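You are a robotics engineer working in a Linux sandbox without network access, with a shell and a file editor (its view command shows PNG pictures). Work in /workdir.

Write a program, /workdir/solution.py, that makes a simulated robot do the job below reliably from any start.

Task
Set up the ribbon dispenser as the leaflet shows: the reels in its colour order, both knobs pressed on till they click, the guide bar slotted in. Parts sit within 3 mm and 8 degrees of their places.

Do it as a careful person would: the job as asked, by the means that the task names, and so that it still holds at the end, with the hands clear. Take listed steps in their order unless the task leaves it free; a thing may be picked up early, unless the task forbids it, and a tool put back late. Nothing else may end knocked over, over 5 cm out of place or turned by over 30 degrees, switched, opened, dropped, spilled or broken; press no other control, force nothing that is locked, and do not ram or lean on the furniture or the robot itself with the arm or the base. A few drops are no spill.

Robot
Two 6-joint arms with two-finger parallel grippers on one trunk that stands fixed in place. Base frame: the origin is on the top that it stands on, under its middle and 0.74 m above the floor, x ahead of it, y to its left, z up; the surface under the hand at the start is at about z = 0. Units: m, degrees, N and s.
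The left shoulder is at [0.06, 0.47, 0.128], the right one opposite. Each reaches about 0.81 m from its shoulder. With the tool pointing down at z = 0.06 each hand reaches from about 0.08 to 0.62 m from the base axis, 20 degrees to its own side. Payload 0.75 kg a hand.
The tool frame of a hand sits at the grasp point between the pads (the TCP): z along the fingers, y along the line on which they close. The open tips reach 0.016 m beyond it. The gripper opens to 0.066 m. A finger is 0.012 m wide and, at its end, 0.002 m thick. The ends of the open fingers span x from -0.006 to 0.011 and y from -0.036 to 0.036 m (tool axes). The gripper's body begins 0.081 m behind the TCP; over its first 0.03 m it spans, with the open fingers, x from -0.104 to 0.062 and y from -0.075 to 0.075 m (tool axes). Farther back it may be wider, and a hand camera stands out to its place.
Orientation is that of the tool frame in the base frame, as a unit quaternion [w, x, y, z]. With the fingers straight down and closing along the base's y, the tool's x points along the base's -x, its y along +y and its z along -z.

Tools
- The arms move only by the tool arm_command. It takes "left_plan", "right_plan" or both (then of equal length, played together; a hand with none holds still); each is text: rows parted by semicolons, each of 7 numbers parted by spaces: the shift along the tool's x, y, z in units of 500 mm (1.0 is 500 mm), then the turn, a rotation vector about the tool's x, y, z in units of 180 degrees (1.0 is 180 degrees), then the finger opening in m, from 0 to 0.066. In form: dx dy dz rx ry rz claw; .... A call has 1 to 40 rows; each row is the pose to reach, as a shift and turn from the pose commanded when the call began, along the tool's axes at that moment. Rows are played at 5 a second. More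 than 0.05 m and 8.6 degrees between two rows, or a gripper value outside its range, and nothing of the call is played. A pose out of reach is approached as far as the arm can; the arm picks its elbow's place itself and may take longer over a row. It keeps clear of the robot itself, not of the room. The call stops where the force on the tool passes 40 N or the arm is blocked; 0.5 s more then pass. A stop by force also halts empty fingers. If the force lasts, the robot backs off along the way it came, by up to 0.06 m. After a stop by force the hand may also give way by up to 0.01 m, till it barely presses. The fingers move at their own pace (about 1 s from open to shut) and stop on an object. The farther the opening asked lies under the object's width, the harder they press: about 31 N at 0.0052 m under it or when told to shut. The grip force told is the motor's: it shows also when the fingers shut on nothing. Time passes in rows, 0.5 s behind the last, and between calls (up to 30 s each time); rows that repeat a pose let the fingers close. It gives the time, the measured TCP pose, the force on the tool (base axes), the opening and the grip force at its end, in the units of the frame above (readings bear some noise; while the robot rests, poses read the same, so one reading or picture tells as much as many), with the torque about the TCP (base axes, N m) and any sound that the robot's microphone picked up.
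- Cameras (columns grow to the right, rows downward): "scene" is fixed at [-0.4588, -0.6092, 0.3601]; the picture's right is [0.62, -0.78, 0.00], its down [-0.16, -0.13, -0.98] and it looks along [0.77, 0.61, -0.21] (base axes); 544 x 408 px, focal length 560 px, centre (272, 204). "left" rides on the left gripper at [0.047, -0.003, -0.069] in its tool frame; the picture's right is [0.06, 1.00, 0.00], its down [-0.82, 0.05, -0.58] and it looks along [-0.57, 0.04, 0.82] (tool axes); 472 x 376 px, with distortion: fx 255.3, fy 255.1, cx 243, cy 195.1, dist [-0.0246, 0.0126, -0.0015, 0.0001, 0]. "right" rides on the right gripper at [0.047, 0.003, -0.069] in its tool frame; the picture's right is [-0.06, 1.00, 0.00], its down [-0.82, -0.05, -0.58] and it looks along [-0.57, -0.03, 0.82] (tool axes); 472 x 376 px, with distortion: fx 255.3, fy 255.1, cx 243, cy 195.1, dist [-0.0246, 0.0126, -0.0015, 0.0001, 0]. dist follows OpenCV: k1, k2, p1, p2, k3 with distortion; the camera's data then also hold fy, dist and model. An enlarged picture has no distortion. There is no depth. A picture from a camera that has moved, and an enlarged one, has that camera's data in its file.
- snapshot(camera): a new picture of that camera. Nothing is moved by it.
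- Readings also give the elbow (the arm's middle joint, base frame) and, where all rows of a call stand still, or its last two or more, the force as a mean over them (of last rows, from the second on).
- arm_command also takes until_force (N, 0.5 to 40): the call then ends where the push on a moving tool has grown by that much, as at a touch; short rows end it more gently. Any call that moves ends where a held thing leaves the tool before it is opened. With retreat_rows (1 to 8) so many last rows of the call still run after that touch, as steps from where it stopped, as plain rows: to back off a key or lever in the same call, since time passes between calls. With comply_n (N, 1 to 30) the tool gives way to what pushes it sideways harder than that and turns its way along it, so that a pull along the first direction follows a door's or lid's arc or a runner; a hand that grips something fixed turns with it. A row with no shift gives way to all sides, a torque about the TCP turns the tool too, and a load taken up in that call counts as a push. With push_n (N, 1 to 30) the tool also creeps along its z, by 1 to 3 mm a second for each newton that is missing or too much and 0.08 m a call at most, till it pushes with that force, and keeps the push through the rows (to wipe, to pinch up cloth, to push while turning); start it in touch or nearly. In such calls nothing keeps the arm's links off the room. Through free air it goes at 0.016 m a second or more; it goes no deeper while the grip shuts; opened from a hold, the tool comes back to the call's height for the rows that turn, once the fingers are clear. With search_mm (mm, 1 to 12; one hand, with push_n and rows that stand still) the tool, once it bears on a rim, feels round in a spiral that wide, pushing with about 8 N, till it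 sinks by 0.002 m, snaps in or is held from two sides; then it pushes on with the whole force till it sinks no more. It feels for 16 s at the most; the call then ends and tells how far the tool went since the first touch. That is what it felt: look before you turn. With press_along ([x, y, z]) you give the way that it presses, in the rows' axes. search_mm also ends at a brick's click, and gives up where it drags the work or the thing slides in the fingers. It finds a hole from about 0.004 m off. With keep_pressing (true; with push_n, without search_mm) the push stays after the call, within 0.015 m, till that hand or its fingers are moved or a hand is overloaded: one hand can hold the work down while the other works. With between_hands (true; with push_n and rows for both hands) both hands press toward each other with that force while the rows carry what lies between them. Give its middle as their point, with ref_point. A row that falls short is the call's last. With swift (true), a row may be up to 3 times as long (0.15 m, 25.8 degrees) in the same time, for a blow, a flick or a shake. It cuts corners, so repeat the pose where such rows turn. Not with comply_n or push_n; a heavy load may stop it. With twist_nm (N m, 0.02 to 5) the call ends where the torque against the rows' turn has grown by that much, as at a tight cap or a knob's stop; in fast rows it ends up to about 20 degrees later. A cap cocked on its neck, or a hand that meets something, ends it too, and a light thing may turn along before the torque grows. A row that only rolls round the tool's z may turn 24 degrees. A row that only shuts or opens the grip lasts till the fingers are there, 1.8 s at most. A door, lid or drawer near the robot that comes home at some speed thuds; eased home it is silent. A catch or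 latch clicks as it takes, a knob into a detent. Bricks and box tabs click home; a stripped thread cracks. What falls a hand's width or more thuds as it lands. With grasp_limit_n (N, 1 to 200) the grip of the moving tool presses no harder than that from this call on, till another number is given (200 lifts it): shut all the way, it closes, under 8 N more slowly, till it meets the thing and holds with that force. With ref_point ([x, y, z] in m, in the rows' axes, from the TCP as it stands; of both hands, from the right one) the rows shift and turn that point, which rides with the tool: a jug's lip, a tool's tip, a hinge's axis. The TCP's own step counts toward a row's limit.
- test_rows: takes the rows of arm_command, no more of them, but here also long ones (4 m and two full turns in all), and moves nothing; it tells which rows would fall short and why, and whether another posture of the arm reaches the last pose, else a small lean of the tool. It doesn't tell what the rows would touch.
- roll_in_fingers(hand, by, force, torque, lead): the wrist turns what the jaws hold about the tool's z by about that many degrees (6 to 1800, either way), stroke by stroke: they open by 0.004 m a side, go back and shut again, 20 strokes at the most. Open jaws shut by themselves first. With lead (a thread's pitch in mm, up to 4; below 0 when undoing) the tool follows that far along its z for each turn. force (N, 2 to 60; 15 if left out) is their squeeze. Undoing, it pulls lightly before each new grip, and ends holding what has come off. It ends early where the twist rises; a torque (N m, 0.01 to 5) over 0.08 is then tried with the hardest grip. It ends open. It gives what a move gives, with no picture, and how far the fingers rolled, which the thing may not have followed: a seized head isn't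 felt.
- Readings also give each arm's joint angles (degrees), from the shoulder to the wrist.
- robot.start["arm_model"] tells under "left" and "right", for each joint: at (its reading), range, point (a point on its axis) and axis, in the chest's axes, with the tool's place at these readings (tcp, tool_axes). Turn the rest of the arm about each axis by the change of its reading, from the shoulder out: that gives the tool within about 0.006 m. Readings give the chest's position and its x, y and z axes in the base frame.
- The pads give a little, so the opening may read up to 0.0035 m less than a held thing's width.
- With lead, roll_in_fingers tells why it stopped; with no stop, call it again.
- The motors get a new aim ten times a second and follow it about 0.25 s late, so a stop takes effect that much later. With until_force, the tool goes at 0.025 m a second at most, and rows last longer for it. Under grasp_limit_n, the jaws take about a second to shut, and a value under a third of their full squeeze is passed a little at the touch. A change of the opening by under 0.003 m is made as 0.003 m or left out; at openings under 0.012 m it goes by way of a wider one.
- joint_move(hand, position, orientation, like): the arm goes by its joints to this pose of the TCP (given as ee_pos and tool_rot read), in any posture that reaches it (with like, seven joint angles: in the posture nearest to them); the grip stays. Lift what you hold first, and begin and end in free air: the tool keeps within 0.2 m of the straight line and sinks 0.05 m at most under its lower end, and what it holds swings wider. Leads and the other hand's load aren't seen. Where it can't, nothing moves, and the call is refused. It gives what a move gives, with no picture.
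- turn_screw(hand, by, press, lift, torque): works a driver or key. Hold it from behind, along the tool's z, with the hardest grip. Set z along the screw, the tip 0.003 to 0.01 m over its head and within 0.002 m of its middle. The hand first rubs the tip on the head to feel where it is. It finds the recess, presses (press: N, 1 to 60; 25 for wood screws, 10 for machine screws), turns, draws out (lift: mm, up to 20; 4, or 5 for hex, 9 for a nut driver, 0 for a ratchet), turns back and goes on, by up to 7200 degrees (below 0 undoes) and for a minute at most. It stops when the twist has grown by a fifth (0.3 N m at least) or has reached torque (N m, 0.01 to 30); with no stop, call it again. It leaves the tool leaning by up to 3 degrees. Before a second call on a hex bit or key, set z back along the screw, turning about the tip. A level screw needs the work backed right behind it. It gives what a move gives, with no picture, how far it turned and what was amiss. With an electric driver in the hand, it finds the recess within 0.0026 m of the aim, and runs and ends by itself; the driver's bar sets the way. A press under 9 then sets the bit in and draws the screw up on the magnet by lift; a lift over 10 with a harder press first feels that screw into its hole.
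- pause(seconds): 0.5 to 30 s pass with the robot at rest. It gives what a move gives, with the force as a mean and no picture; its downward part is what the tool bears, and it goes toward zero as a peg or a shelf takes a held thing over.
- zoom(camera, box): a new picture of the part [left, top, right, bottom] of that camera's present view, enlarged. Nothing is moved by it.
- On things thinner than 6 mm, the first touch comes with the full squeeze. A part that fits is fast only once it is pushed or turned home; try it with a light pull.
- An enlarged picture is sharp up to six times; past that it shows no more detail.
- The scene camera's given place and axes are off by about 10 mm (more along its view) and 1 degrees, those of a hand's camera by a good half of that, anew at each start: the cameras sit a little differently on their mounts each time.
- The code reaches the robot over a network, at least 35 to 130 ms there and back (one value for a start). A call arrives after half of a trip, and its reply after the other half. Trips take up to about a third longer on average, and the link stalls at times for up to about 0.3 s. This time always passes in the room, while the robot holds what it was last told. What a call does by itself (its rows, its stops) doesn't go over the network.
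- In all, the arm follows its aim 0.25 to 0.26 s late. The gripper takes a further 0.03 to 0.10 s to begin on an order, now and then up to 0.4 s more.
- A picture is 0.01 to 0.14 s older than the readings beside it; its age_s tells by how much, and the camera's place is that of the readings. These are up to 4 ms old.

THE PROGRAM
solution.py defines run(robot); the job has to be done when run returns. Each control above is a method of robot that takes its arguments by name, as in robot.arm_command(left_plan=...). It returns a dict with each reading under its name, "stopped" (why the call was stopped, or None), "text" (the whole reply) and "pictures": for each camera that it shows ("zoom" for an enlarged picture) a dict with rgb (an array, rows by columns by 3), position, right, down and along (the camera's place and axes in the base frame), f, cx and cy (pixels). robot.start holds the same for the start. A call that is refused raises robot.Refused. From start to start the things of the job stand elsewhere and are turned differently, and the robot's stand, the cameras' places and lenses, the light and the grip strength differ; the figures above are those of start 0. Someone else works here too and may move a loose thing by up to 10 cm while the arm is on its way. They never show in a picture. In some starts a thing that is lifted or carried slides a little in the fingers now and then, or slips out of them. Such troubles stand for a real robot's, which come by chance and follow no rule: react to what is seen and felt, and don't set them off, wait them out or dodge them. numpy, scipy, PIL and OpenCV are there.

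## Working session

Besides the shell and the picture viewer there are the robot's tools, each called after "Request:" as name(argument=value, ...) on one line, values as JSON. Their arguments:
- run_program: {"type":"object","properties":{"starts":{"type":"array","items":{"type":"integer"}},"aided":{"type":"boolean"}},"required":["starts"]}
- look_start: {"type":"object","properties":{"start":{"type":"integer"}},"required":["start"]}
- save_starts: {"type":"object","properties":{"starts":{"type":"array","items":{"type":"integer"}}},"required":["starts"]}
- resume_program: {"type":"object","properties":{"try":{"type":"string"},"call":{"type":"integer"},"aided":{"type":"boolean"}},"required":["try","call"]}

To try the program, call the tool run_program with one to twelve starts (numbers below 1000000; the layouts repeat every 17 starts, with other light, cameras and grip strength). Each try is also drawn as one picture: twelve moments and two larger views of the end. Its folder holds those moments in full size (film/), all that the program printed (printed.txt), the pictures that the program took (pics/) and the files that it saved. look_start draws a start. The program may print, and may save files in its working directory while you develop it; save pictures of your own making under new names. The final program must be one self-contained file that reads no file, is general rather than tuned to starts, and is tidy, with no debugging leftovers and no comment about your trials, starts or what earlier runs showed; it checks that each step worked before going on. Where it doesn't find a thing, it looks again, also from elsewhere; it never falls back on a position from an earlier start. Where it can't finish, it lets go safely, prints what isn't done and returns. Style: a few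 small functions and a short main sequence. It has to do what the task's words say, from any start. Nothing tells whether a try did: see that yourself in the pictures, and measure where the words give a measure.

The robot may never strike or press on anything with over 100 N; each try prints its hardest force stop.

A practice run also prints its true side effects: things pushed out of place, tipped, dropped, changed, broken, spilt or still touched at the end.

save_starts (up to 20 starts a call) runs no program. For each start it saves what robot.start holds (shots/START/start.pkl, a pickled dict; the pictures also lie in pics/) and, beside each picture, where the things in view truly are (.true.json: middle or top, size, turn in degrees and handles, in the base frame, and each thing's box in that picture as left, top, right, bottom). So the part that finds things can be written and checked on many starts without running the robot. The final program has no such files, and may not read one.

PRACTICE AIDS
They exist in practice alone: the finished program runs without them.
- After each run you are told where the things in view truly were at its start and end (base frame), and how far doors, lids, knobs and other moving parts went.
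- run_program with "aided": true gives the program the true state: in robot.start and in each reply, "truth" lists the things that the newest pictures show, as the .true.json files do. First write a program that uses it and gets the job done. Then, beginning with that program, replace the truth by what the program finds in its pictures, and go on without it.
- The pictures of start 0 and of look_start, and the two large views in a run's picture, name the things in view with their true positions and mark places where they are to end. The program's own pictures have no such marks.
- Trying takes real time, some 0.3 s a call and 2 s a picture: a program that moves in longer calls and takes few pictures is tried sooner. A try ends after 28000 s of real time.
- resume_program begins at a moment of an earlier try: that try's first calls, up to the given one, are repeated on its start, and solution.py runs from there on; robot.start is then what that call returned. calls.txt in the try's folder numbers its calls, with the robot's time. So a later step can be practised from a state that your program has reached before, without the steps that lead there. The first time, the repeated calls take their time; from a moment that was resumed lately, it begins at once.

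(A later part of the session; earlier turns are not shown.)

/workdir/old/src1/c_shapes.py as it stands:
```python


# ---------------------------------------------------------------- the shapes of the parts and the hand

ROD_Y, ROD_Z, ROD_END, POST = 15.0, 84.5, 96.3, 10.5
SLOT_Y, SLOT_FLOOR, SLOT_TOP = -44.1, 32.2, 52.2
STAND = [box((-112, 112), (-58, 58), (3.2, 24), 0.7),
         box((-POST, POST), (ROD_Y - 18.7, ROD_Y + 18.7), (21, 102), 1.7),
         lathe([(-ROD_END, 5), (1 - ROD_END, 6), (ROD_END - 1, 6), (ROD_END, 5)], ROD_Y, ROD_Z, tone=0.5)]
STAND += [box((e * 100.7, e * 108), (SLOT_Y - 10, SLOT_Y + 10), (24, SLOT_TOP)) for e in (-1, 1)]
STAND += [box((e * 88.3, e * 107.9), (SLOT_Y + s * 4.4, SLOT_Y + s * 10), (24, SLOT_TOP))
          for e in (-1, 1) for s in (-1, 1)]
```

View /workdir/v/a.png

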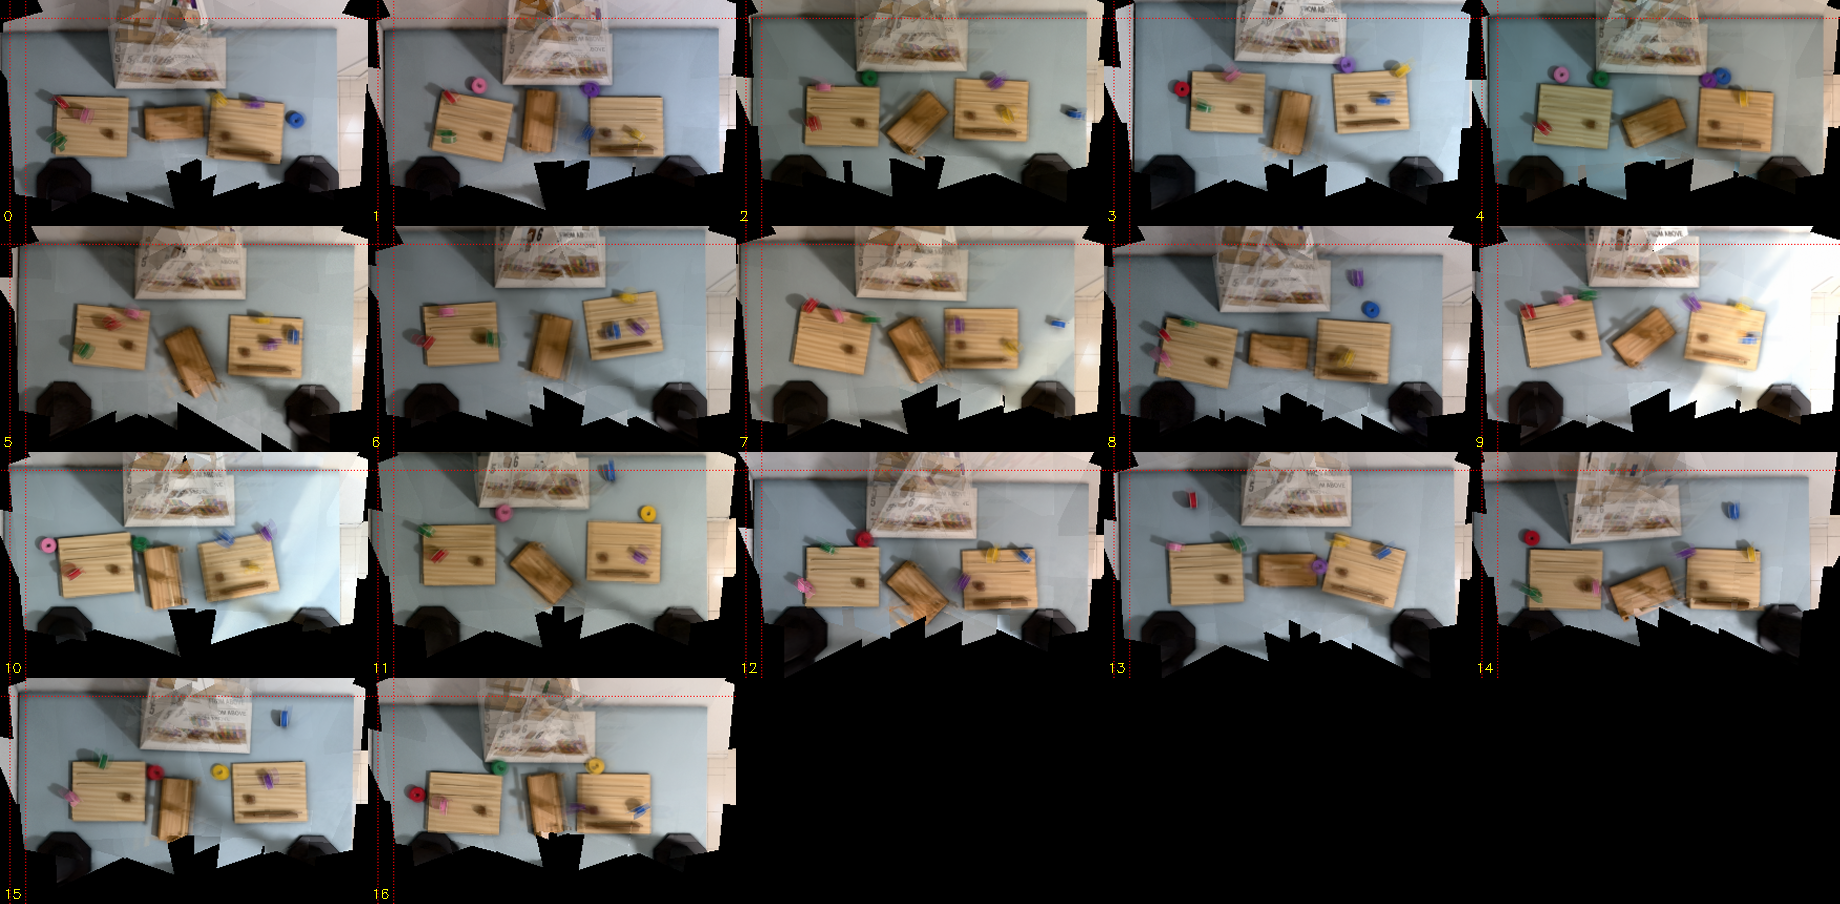

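```bash
cd /workdir && ls && wc -l src/*.py && cat src/a_geom.py src/b_view.py src/c_shapes.py
```

```text
dv.py
ed.py
kin.py
mk.sh
mont.py
old
pics
plot.py
runs
shapefit.py
shots
solution.py
src
start0
sv.py
t11.py
t12.py
t13.py
t14.py
t15.py
t2.py
t3.py
t6.py
util.py
v
  108 src/a_geom.py
  157 src/b_view.py
   58 src/c_shapes.py
   45 src/d_kin.py
  127 src/e_arm.py
   97 src/f_cell.py
   95 src/g_see.py
   17 src/x_dev.py
   14 src/y5.py
  718 total
from itertools import product

import cv2
import numpy as np
from scipy.ndimage import gaussian_filter1d
from scipy.optimize import least_squares, linear_sum_assignment
from scipy.spatial import ConvexHull
from scipy.spatial.transform import Rotation

MM, DEG = 1e-3, np.pi / 180
X, Y, Z = np.eye(3)


class Trouble(Exception):
    """A step did not work out."""


# ---------------------------------------------------------------- geometry

def unit(v):
    return v / (np.linalg.norm(v, axis=-1, keepdims=True) + 1e-12)


def length(v):
    return np.linalg.norm(v, axis=-1)


def ramp(value, low, high):
    return np.clip((value - low) / (high - low), 0, 1)


def turn(rotvec):
    return cv2.Rodrigues(np.asarray(rotvec, float))[0]


def rotvec(R):
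    return Rotation.from_matrix(R).as_rotvec()


def pose(place=(0, 0, 0), R=np.eye(3)):
    T = np.eye(4)
    T[:3, :3], T[:3, 3] = R, place
    return T


def inv(T):
    return pose(-T[:3, :3].T @ T[:3, 3], T[:3, :3].T)


def apply(T, points):
    return np.asarray(points) @ T[:3, :3].T + T[:3, 3]


def nudged(T, step):
    """T shifted by step[:3] and turned about its own origin by step[3:], in the outer axes."""
    return pose(T[:3, 3] + step[:3], turn(step[3:]) @ T[:3, :3] if len(step) > 3 else T[:3, :3])


def gap(A, B):
    """The step that nudges A onto B."""
    return np.r_[B[:3, 3] - A[:3, 3], rotvec(B[:3, :3] @ A[:3, :3].T)]


class Solid:
    """A convex solid. A face's tone is 1 if it has the colour by which its thing is known, 0 if not.

    end_tone is that of the faces that look along x."""

    def __init__(self, points, tone=1.0, end_tone=None):
        hull = ConvexHull(points)
        self.points = hull.points[hull.vertices]
        self.planes = np.unique(hull.equations.round(7), axis=0)
        self.tones = np.where(np.abs(self.planes[:, 0]) > 0.9, tone if end_tone is None else end_tone, tone)
        face, corner = np.nonzero(hull.neighbors > np.arange(len(hull.neighbors))[:, None])
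        normals = hull.equations[np.c_[face, hull.neighbors[face, corner]], :3]
        ends = hull.points[hull.simplices[face[:, None], (corner[:, None] + [1, 2]) % 3]]
        bend = (normals[:, 0] * normals[:, 1]).sum(1)
        real = bend < 0.9999
        self.ends, self.normals, self.sharp = ends[real], normals[real], bend[real] < 0.6

    def edges(self, eye):
        facing = np.einsum('ijk,ik->ij', self.normals, eye - self.ends[:, 0]) > 0
        return self.ends[(facing[:, 0] != facing[:, 1]) | (self.sharp & facing[:, 0])]

    def hit(self, eye, rays):
        """How many ray lengths from the eye each ray enters the solid (inf if it misses), and the tone there."""
        slope = rays @ self.planes[:, :3].T + 1e-15
        t = -(self.planes @ np.r_[eye, 1]) / slope
        fronts, leave = np.where(slope < 0, t, 0), np.where(slope > 0, t, np.inf).min(1)
        enter = fronts.max(1)
        return np.where(enter < leave, enter, np.inf), self.tones[fronts.argmax(1)] * (enter < leave)

    def distance(self, points):
        return (points @ self.planes[:, :3].T + self.planes[:, 3]).max(1)


def box(x, y, z, bevel=0.0, **tones):
    """A box from its spans in mm."""
    corners = np.array(list(product(x, y, z)), float)
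    inward = np.sign(corners.mean(0) - corners) * bevel
    return Solid(np.vstack([corners + inward * (1 - axis) for axis in (X, Y, Z)]) * MM, **tones)


def lathe(profile, y=0.0, z=0.0, sides=40, **tones):
    """A round solid along x from (x, radius) pairs in mm."""
    angles = np.linspace(0, 2 * np.pi, sides, endpoint=False)
    points = [(x, y + r * np.cos(a), z + r * np.sin(a)) for x, r in profile for a in angles]
    return Solid(np.array(points) * MM, **tones)


# ---------------------------------------------------------------- fitting shapes to pictures

OPPONENTS = np.array([[0.33, 1.5, 0], [0.33, -1.5, 1.2], [0.33, 0, -1.2]], np.float32)


def camera_of(picture):
    return pose(picture['position'], turn(rotvec(np.c_[picture['right'], picture['down'], picture['along']])))


class View:
    """A picture and its camera. blinds are (pose, solid) pairs that stand in the way."""

    def __init__(self, picture, camera, blinds=(), gains=1.0):
        self.camera, self.eye, self.blinds = camera, camera[:3, 3], list(blinds)
        self.focal = np.array([picture['f'], picture.get('fy', picture['f'])])
        self.centre = np.array([picture['cx'], picture['cy']]) - 0.5
        self.dist = np.array(picture.get('dist', np.zeros(5)), float)
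        self.rgb = cv2.GaussianBlur((picture['rgb'] * gains).astype(np.float32), (0, 0), 0.6)
        self.size, self.toned = np.array(self.rgb.shape[1::-1]), {}

    def tone(self, tone):
        if tone not in self.toned:
            self.toned[tone] = tone(self.rgb).astype(np.float32)
        return self.toned[tone]

    def project(self, points):
        p = apply(inv(self.camera), points)
        x, y = (np.clip(p[..., i] / np.maximum(p[..., 2], 1e-4), -2, 2) for i in (0, 1))
        k1, k2, p1, p2, k3 = self.dist
        r2 = np.minimum(x * x + y * y, 2)
        k = 1 + r2 * (k1 + r2 * (k2 + r2 * k3)) + 2 * p1 * y + 2 * p2 * x
        return np.stack([x * k + p2 * r2, y * k + p1 * r2], -1) * self.focal + self.centre

    def shows(self, points, border=3):
        pixels = self.project(points)
        seen = ((pixels > border) & (pixels < self.size - 1 - border)).all(-1)
        for T, solid in self.blinds:
            eye = apply(inv(T), self.eye)
            seen[seen] = solid.hit(eye, apply(inv(T), points[seen]) - eye)[0] > 1
        return seen


def sample(image, pixels):
    return cv2.remap(image, pixels.astype(np.float32), None, cv2.INTER_LINEAR, borderMode=cv2.BORDER_REPLICATE)


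def outline(view, solids, T, count=500):
    """Visible edge points of the solids at pose T, their normals in the picture and the step in tone there."""
    eye = apply(inv(T), view.eye)
    ends = np.vstack([s.edges(eye) for s in solids])
    run = np.r_[0, np.cumsum(length(np.diff(unit(ends - eye), axis=1)[:, 0]))]
    at = np.interp(np.arange(0, run[-1], 1 / view.focal[0]), run, np.arange(len(run)))
    along = np.diff(ends, axis=1)[at.astype(int), 0]
    points = ends[at.astype(int), 0] + along * (at % 1)[:, None]
    keep = np.nonzero(view.shows(apply(T, points)))[0]
    keep = keep[::len(keep) // count + 1]
    points, along, rays = points[keep], unit(along[keep]), points[keep] - eye
    across = unit(np.cross(rays, along)) * 0.4 * MM
    depths, tones = np.stack([s.hit(eye, np.vstack([rays, rays + across, rays - across])) for s in solids], 1)
    tones = np.take_along_axis(tones, depths.argmin(0)[None], 0).reshape(3, -1)
    keep = depths.min(0)[:len(rays)] > 1 - 0.3 * MM / length(rays)
    here, ahead, aside = (view.project(apply(T, points + d)) for d in (0, along * MM, across))
    normals = unit(ahead - here)[:, ::-1] * [1, -1]
    normals *= np.sign(((aside - here) * normals).sum(1, keepdims=True))
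    return apply(T, points[keep]), normals[keep], (tones[1] - tones[2])[keep]


def edge_strengths(view, tone, pixels, normals, steps, reach):
    """For each edge point and each half pixel along its normal: how well such an edge shows, and the contrast."""
    lines = pixels[:, None] + normals[:, None] * np.arange(-reach - 2, reach + 2.1, 0.5)[:, None]
    sideways = normals[:, None, ::-1] * [1, -1]
    colours, tones = (sum(sample(image, lines + k * sideways) for k in (-1.5, 0, 1.5)) / 3
                      for image in (view.rgb, view.tone(tone)))
    contrast = length(gaussian_filter1d(colours @ OPPONENTS, 1.2, axis=1, order=1))
    strength = contrast / (gaussian_filter1d(colours.mean(2), 8, axis=1) + 25) / 0.02
    agrees = ramp(gaussian_filter1d(tones, 2.5, axis=1, order=1) * steps[:, None], 0.003, 0.025)
    gate = np.where(np.abs(steps)[:, None] > 0.9, 0.2 + 0.8 * agrees, np.where(np.abs(steps)[:, None] > 0.1, 1, 0.5))
    return (gate * strength ** 2 / (1 + strength ** 2))[:, 4:-4], contrast[:, 4:-4]


def nearest_edges(offsets, strengths, contrast, within=2.5):
    """Offset and strength of the likeliest peak of contrast on each line."""
    before, here, after = contrast[:, :-2], contrast[:, 1:-1], contrast[:, 2:]
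    peaks = strengths[:, 1:-1] * (here >= before) * (here >= after)
    peaks *= ramp(here / (here.max(1, keepdims=True) + 1e-6), 0.15, 0.5)
    fine = offsets[1:-1] + np.clip(0.25 * (after - before) / np.maximum(2 * here - before - after, 1e-6), -0.25, 0.25)
    best = np.arange(len(peaks)), (peaks * np.exp(-0.5 * (fine / within) ** 2)).argmax(1)
    return fine[best], peaks[best]


def best_step(offsets, strengths, J, start):
    """Random search for the step, in units of the prior's spread, that lays most edge points on edges."""
    rng = np.random.default_rng(0)
    rows, blur = np.arange(len(J)), offsets[-1] / 4
    steps = np.vstack([np.zeros(J.shape[1]), start + rng.normal(size=(1500, J.shape[1]))])
    while blur > 0.6:
        table = cv2.dilate(strengths, np.ones((1, 2 * int(blur) + 1)))
        table = gaussian_filter1d(table, blur, axis=1, mode='constant')
        table[:, [0, -1]] = 0
        columns = np.clip(np.rint(2 * (steps @ J.T - offsets[0])), 0, len(offsets) - 1).astype(int)
        score = table[rows, columns].mean(1) - 0.002 * ((steps - start) ** 2).sum(1)
        best = steps[np.argsort(-score)[:30]]
        scatter = np.linalg.cholesky(np.linalg.inv(J.T @ J / len(J) * (2.5 / blur) ** 2 + 6 * np.eye(J.shape[1])))
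        steps = np.vstack([best, np.repeat(best, 15, 0) + rng.normal(size=(450, J.shape[1])) @ scatter.T])
        blur *= 0.75
    return steps[0]


def edge_table(views, solids, tone, T, spread, limit):
    """Offsets searched, edge strengths and contrasts there, and the pixels that each edge point moves per nudge."""
    lines, rates = [], []
    for view in views:
        points, normals, steps = outline(view, solids, T, 200 + 400 // len(views))
        if len(points) > 15:
            pixels = view.project(points)
            moves = spread.T[:, None, :3] + np.cross(spread.T[:, None, 3:], points - T[:3, 3])
            rates.append(((view.project(points + 0.01 * moves) - pixels) * normals).sum(2).T / 0.01)
            lines.append((view, tone, pixels, normals, steps))
    if not lines:
        return None
    J = np.vstack(rates)
    reach = int(np.clip(2.5 * np.median(length(J)), 4, limit))
    return np.arange(-reach, reach + 0.1, 0.5), *np.hstack([edge_strengths(*line, reach) for line in lines]), J


def fit(views, solids, tone, guess, spread):
    """Lay the solids' edges on those of the pictures. spread (6 x n) spans the likely nudges of the guess.

    Returns the share of the edges that the pictures bear out, and the pose."""
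    state, quality = np.zeros(spread.shape[1]), 0.0
    for limit in (40, 8, 4, 4, 4):
        table = edge_table(views, solids, tone, nudged(guess, spread @ state), spread, limit)
        if table is None:
            return 0.0, guess
        offsets, strengths, contrast, J = table
        if limit > 4:
            some = slice(None, None, len(J) // 250 + 1)
            state += best_step(offsets, strengths[some], J[some], -state)
            continue
        miss, found = nearest_edges(offsets, strengths, contrast)
        step = np.zeros_like(state)
        for _ in range(6):
            weight = found / (1 + ((miss - J @ step) / 0.8) ** 2) ** 2
            step = np.linalg.solve(J.T * weight @ J + np.eye(len(state)), J.T @ (weight * miss) - state)
        state, quality = state + step, np.mean(found * (np.abs(miss - J @ step) < 1.2))
    return quality, nudged(guess, spread @ state)


def spread(shift, angle):
    """Likely nudges from a shift in mm and an angle in degrees, each one number or one per axis."""
    return np.diag(np.r_[np.ones(3) * shift * MM, np.ones(3) * angle * DEG])


def best_of(scored):
    return max(scored, key=lambda pair: pair[0], default=(-np.inf, None))


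# ---------------------------------------------------------------- the colours and shapes of things

def wood(rgb):
    return ramp((rgb[..., 0] - rgb[..., 2]) / (rgb[..., 0] + rgb[..., 2] + 20), -0.08, 0.35)


def black(rgb):
    return ramp(rgb.max(-1), 110, 45)


ROD_Y, ROD_Z, ROD_END, POST = 15.0, 84.5, 96.3, 10.5
SLOT_Y, SLOT_FLOOR, SLOT_TOP = -44.1, 32.2, 52.2
STAND = [box((-112, 112), (-58, 58), (3.2, 24), 0.7),
         box((-POST, POST), (ROD_Y - 18.7, ROD_Y + 18.7), (21, 102), 1.7),
         lathe([(-ROD_END, 5), (1 - ROD_END, 6), (ROD_END - 1, 6), (ROD_END, 5)], ROD_Y, ROD_Z, tone=0.5)]
STAND += [box((e * 100.7, e * 108), (SLOT_Y - 10, SLOT_Y + 10), (24, SLOT_TOP)) for e in (-1, 1)]
STAND += [box((e * 88.3, e * 107.9), (SLOT_Y + s * 4.4, SLOT_Y + s * 10), (24, SLOT_TOP))
          for e in (-1, 1) for s in (-1, 1)]
ROOM = [box((-900, 900), (-900, 900), (-99, 0)), box((-900, 900), (620, 900), (0, 900)),
        box((690, 900), (-900, 900), (0, 900)), box((-48, 48), (-48, 48), (-30, 110), 25),
        Solid(box((-30, 30), (-30, 30), (0, 900)).points @ [X, Y, Z - 0.2 * X]),
        box((-150, 165), (365, 575), (-60, 110), 55),
        box((-150, 165), (-575, -365), (-60, 110), 55)]


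def fingers(opening, *levels, grown=0.0):
    """The two fingers between two levels, given in mm from their tips."""
    corners = [(x, y, 16 - t) for t in levels for x in (-2 - 0.334 * t - grown, 8.2 + 0.195 * t + grown)
               for y in (0.4 + 0.087 * t - grown, 1 + 0.463 * t + grown)]
    return [Solid((np.array(corners) * MM + Y * opening / 2) * [1, side, 1]) for side in (-1, 1)]


FINGER_MASKS = {side: Solid(np.array([(x, side * y, 17.5) for x in (-3, 9.5) for y in (-0.8, 2.5)]
                                     + [(x, side * y, -60) for x in (-28, 34) for y in (5, 29)]) * MM)
                for side in (-1, 1)}
FINGER_BALLS = np.array([(3 - 0.04 * t + k * (4 + 0.14 * t), side * (0.7 + 0.26 * t), 16 - t, 1 + 0.185 * t)
                         for t in (1, 5, 11, 19, 30, 45, 68) for k in (-1, 0, 1) for side in (-1, 1)]) * MM
HAND_BALLS = np.array([(x, y, -96, 16) for x in (-14, 17) for y in range(-60, 61, 20)]
                      + [(x, y, z, 15) for x, z in ((-70, -119), (-91, -108)) for y in (-10, 10)]
                      + [(49, 0, -73, 16), (0, 0, -135, 38), (0, 0, -170, 38)]) * MM


class Thing:
    """Something on the table: its solids as seen, its hulls as kept clear of, its colour and its pose."""

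    def __init__(self, name, solids, tone=None, hulls=None, T=None):
        self.name, self.solids, self.tone, self.hulls, self.pose = name, solids, tone, hulls or solids, T
        self.radius = max(length(hull.points).max() for hull in self.hulls)

    def clearance(self, balls):
        rough = length(balls[:, :3] - self.pose[:3, 3]) - self.radius - balls[:, 3]
        if rough.min() > 0.04:
            return rough.min()
        near = balls[rough <= 0.04]
        points = apply(inv(self.pose), near[:, :3])
        return min((hull.distance(points) - near[:, 3]).min() for hull in self.hulls)
```

```bash
cd /workdir && cat src/d_kin.py src/e_arm.py
```

```text
# ---------------------------------------------------------------- the arms' geometry

UPPER_ARM, FOREARM, HAND = np.array([0.05955, 0, 0.3]), 0.3, 0.1997
JOINT_AXES = (Z, Y, Y, X, Y, X)
LINKS = (0 * X, UPPER_ARM, FOREARM * X, 0 * X, 0 * X, HAND * X)
FLANGE = np.c_[-Z, Y, X]
LOWEST, HIGHEST = np.radians([[-165, -95, -58, -120, 18, -166], [165, 64, 80, 120, 121, 166]])


def chain(shoulder, q):
    """Tool pose, joint places and joint axes at the joint angles q."""
    R, place, places, axes = np.eye(3), shoulder, [], []
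    for angle, axis, link in zip(q, JOINT_AXES, LINKS):
        places.append(place)
        axes.append(R @ axis)
        R = R @ turn(axis * angle)
        place = place + R @ link
    return pose(place, R @ FLANGE), np.array(places), np.array(axes)


def joints_for(shoulder, T):
    """Joint angles, elbow up, that put the tool at T or stretch toward it."""
    x, y, z = T[:3, 3] - HAND * T[:3, 2] - shoulder
    upper, span = np.linalg.norm(UPPER_ARM), np.sqrt(x * x + y * y + z * z)
    bend = np.arccos(np.clip((span ** 2 - upper ** 2 - FOREARM ** 2) / (2 * upper * FOREARM), -1, 1))
    rise = np.arcsin(z / span) + np.arctan2(FOREARM * np.sin(bend), upper + FOREARM * np.cos(bend))
    waist, lean = np.arctan2(y, x), np.arctan2(UPPER_ARM[2], UPPER_ARM[0]) - rise
    W = (turn(Z * waist) @ turn(Y * (bend - rise))).T @ T[:3, :3] @ FLANGE.T
    return np.array([waist, lean, bend - rise - lean, np.arctan2(W[1, 0], -W[2, 0]),
                     np.arccos(np.clip(W[0, 0], -1, 1)), np.arctan2(W[0, 1], W[0, 2])])


def jacobian(q):
    T, places, axes = chain(np.zeros(3), q)
    return np.vstack([np.cross(axes, T[:3, 3] - places).T, axes.T])


def own_load(q):
    """Torque of the arm's weight on each joint, in N m."""
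    T, places, axes = chain(np.zeros(3), q)
    lumps = ((1, 7.8, 0.69 * places[2]), (2, 7.2, 0.42 * places[2] + 0.58 * places[3]),
             (5, 8.0, places[3] + 0.085 * T[:3, 2]))
    return sum((np.arange(6) <= last) * (np.cross(at - places, -weight * Z) * axes).sum(1) for last, weight, at in lumps)


# ---------------------------------------------------------------- driving an arm

OPEN = 0.066
SAG = np.radians([0, 0.162, 0.16, 0.7, 0.5, 0])
FLEX = np.radians([0, -0.02, 0, -0.3, -0.3, 0])
FRICTION, FRICTION_BY_LOAD = np.radians([[0.32, 0.21, 0.25, 0.12, 0.1, 0.3], [0, 0.07, 0.07, 0, 0, 0]])


class Arm:
    """One soft arm. Its angles and poses are the true ones: the readings with the errors found for them."""

    def __init__(self, robot, side):
        self.robot, self.side = robot, side
        self.shoulder = np.add(robot.start['chest position'], robot.start['arm_model'][side]['point'][1])
        self.errors, self.leads, self.gains = np.zeros(6), np.zeros((3, 6)), np.ones(3)
        self.heading, self.claw, self.held, self.in_hand = np.zeros(6, int), OPEN, None, None
        self.note(robot.start)
        picture = robot.start['pictures'][side]
        self.told_mount = inv(chain(self.shoulder, self.read)[0]) @ camera_of(picture)
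        view = View(picture, self.told_mount, [(pose(), root) for root in fingers(self.width, 29, 39, grown=0.2)])
        tips = fingers(self.width, 0, 38)
        _, T = best_of(fit([view], tips, black, pose(off), spread(5, 0.5)) for off in product((-0.005, 0.005), repeat=3))
        self.mount = inv(fit([view], tips, black, pose(T[:3, 3]), spread(1, 0.5))[1]) @ self.told_mount
        self.aim = self.read

    def note(self, reply):
        R = Rotation.from_quat(np.roll(reply[self.side + '_tool_rot'], -1)).as_matrix()
        self.read = joints_for(self.shoulder, pose(reply[self.side + '_ee_pos'], R))
        self.width = reply[self.side + '_gripper_width']

    @property
    def q(self):
        return self.read + self.errors + FLEX * own_load(self.read)

    @property
    def tool(self):
        return chain(self.shoulder, self.q)[0]

    def take_over(self):
        """Give the arm a known aim, a little above where it is."""
        aim = np.clip(self.read + np.radians([0, -4, 0, 0, 2, 0]), LOWEST, HIGHEST)
        T = chain(self.shoulder, aim)[0]
        quaternion = np.roll(Rotation.from_matrix(T[:3, :3]).as_quat(), 1)
        self.note(self.robot.joint_move(hand=self.side, position=T[:3, 3].tolist(), orientation=quaternion.tolist()))
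        self.aim = aim

    def aims(self, path):
        """What to command so that the joints follow the path in spite of their sag and friction."""
        here, aims = self.q, []
        for q in path:
            load, moving = own_load(q), np.abs(q - here) > 0.05 * DEG
            self.heading = np.where(moving, np.sign(q - here), self.heading if aims else 0).astype(int)
            here = np.where(moving, q, here)
            lead = self.heading * (FRICTION + FRICTION_BY_LOAD * np.abs(load)) + self.leads[self.heading, range(6)]
            aims.append(q - self.errors - (SAG + FLEX) * load + lead)
        return aims

    def plan(self, aims):
        start = inv(chain(self.shoulder, self.aim)[0])
        steps = [start @ chain(self.shoulder, aim)[0] for aim in aims]
        rows = [(*step[:3, 3] / 0.5, *rotvec(step[:3, :3]) / np.pi, self.claw) for step in steps]
        return '; '.join(' '.join(f'{number:.6f}' for number in row) for row in rows)

    def line(self, T, pace=0.012):
        """Joint angles along the straight way to the pose T."""
        start = self.tool
        step = gap(start, T)
        count = int(max(length(step[:3]) / pace, length(step[3:]) / (4 * DEG))) + 1
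        return [joints_for(self.shoulder, nudged(start, step * (i + 1) / count)) for i in range(count)]

    def reach(self, T, within=1.0, tries=3, pace=0.012):
        """Go straight to the pose T through free air, correcting till the tool is within so many mm of it."""
        for _ in range(tries):
            path = self.line(T, pace)
            play({self: path})
            self.leads[self.heading, range(6)] += 0.3 * (path[-1] - self.q) * np.abs(self.heading)
            self.leads = np.clip(self.leads, -0.5 * DEG, 0.5 * DEG)
            if length(gap(self.tool, T)[:3]) < within * MM:
                break

    def grip(self, opening):
        self.claw = opening
        self.note(self.robot.arm_command(**{self.side + '_plan': self.plan([self.aim] * 2)}))

    def snapshot(self):
        picture = self.robot.snapshot(camera=self.side)['pictures'][self.side]
        self.read = joints_for(self.shoulder, camera_of(picture) @ inv(self.told_mount))
        return picture

    def look(self):
        picture, tool = self.snapshot(), self.tool
        masks = [(tool @ pose(side * self.width / 2 * Y), mask) for side, mask in FINGER_MASKS.items()]
        return View(picture, tool @ self.mount, masks, self.gains)

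    def balls(self, q, opening=None):
        """Balls (x, y, z, radius) that cover the hand and the forearm at the joint angles q."""
        T, places, _ = chain(self.shoulder, q)
        apart = np.outer(np.sign(FINGER_BALLS[:, 1]), [0, (opening or self.width) / 2, 0, 0])
        hand = np.vstack([FINGER_BALLS + apart, HAND_BALLS])
        forearm = np.linspace([*places[2], 0.048], [*places[3], 0.042], 7)
        return np.vstack([np.c_[apply(T, hand[:, :3]), hand[:, 3]], forearm])


def rows_needed(a, b):
    """How many rows the way between two sets of joint angles takes at the least."""
    step = gap(chain(0 * X, a)[0], chain(0 * X, b)[0])
    return max(length(step[:3]) / 0.048, length(step[3:]) / (8.3 * DEG))


def play(paths):
    """Move each arm along its path of joint angles, all in step. Returns the robot's words."""
    arms, count, words = list(paths), max(map(len, paths.values())) + 1, ''
    rows = [np.array([arm.aim for arm in arms])]
    for row in np.stack([arm.aims(path + path[-1:] * (count - len(path))) for arm, path in paths.items()], 1):
        rows += list(np.linspace(rows[-1], row, int(max(map(rows_needed, rows[-1], row))) + 2)[1:])
    for first in range(1, len(rows), 20):
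        batch = dict(zip(arms, np.stack(rows[first:first + 20], 1)))
        reply = arms[0].robot.arm_command(**{arm.side + '_plan': arm.plan(aims) for arm, aims in batch.items()})
        for arm, aims in batch.items():
            arm.note(reply)
            arm.aim = arm.read if reply['stopped'] else aims[-1]
        if reply['stopped']:
            raise Trouble(reply['stopped'])
        words += reply['text']
    return words
```

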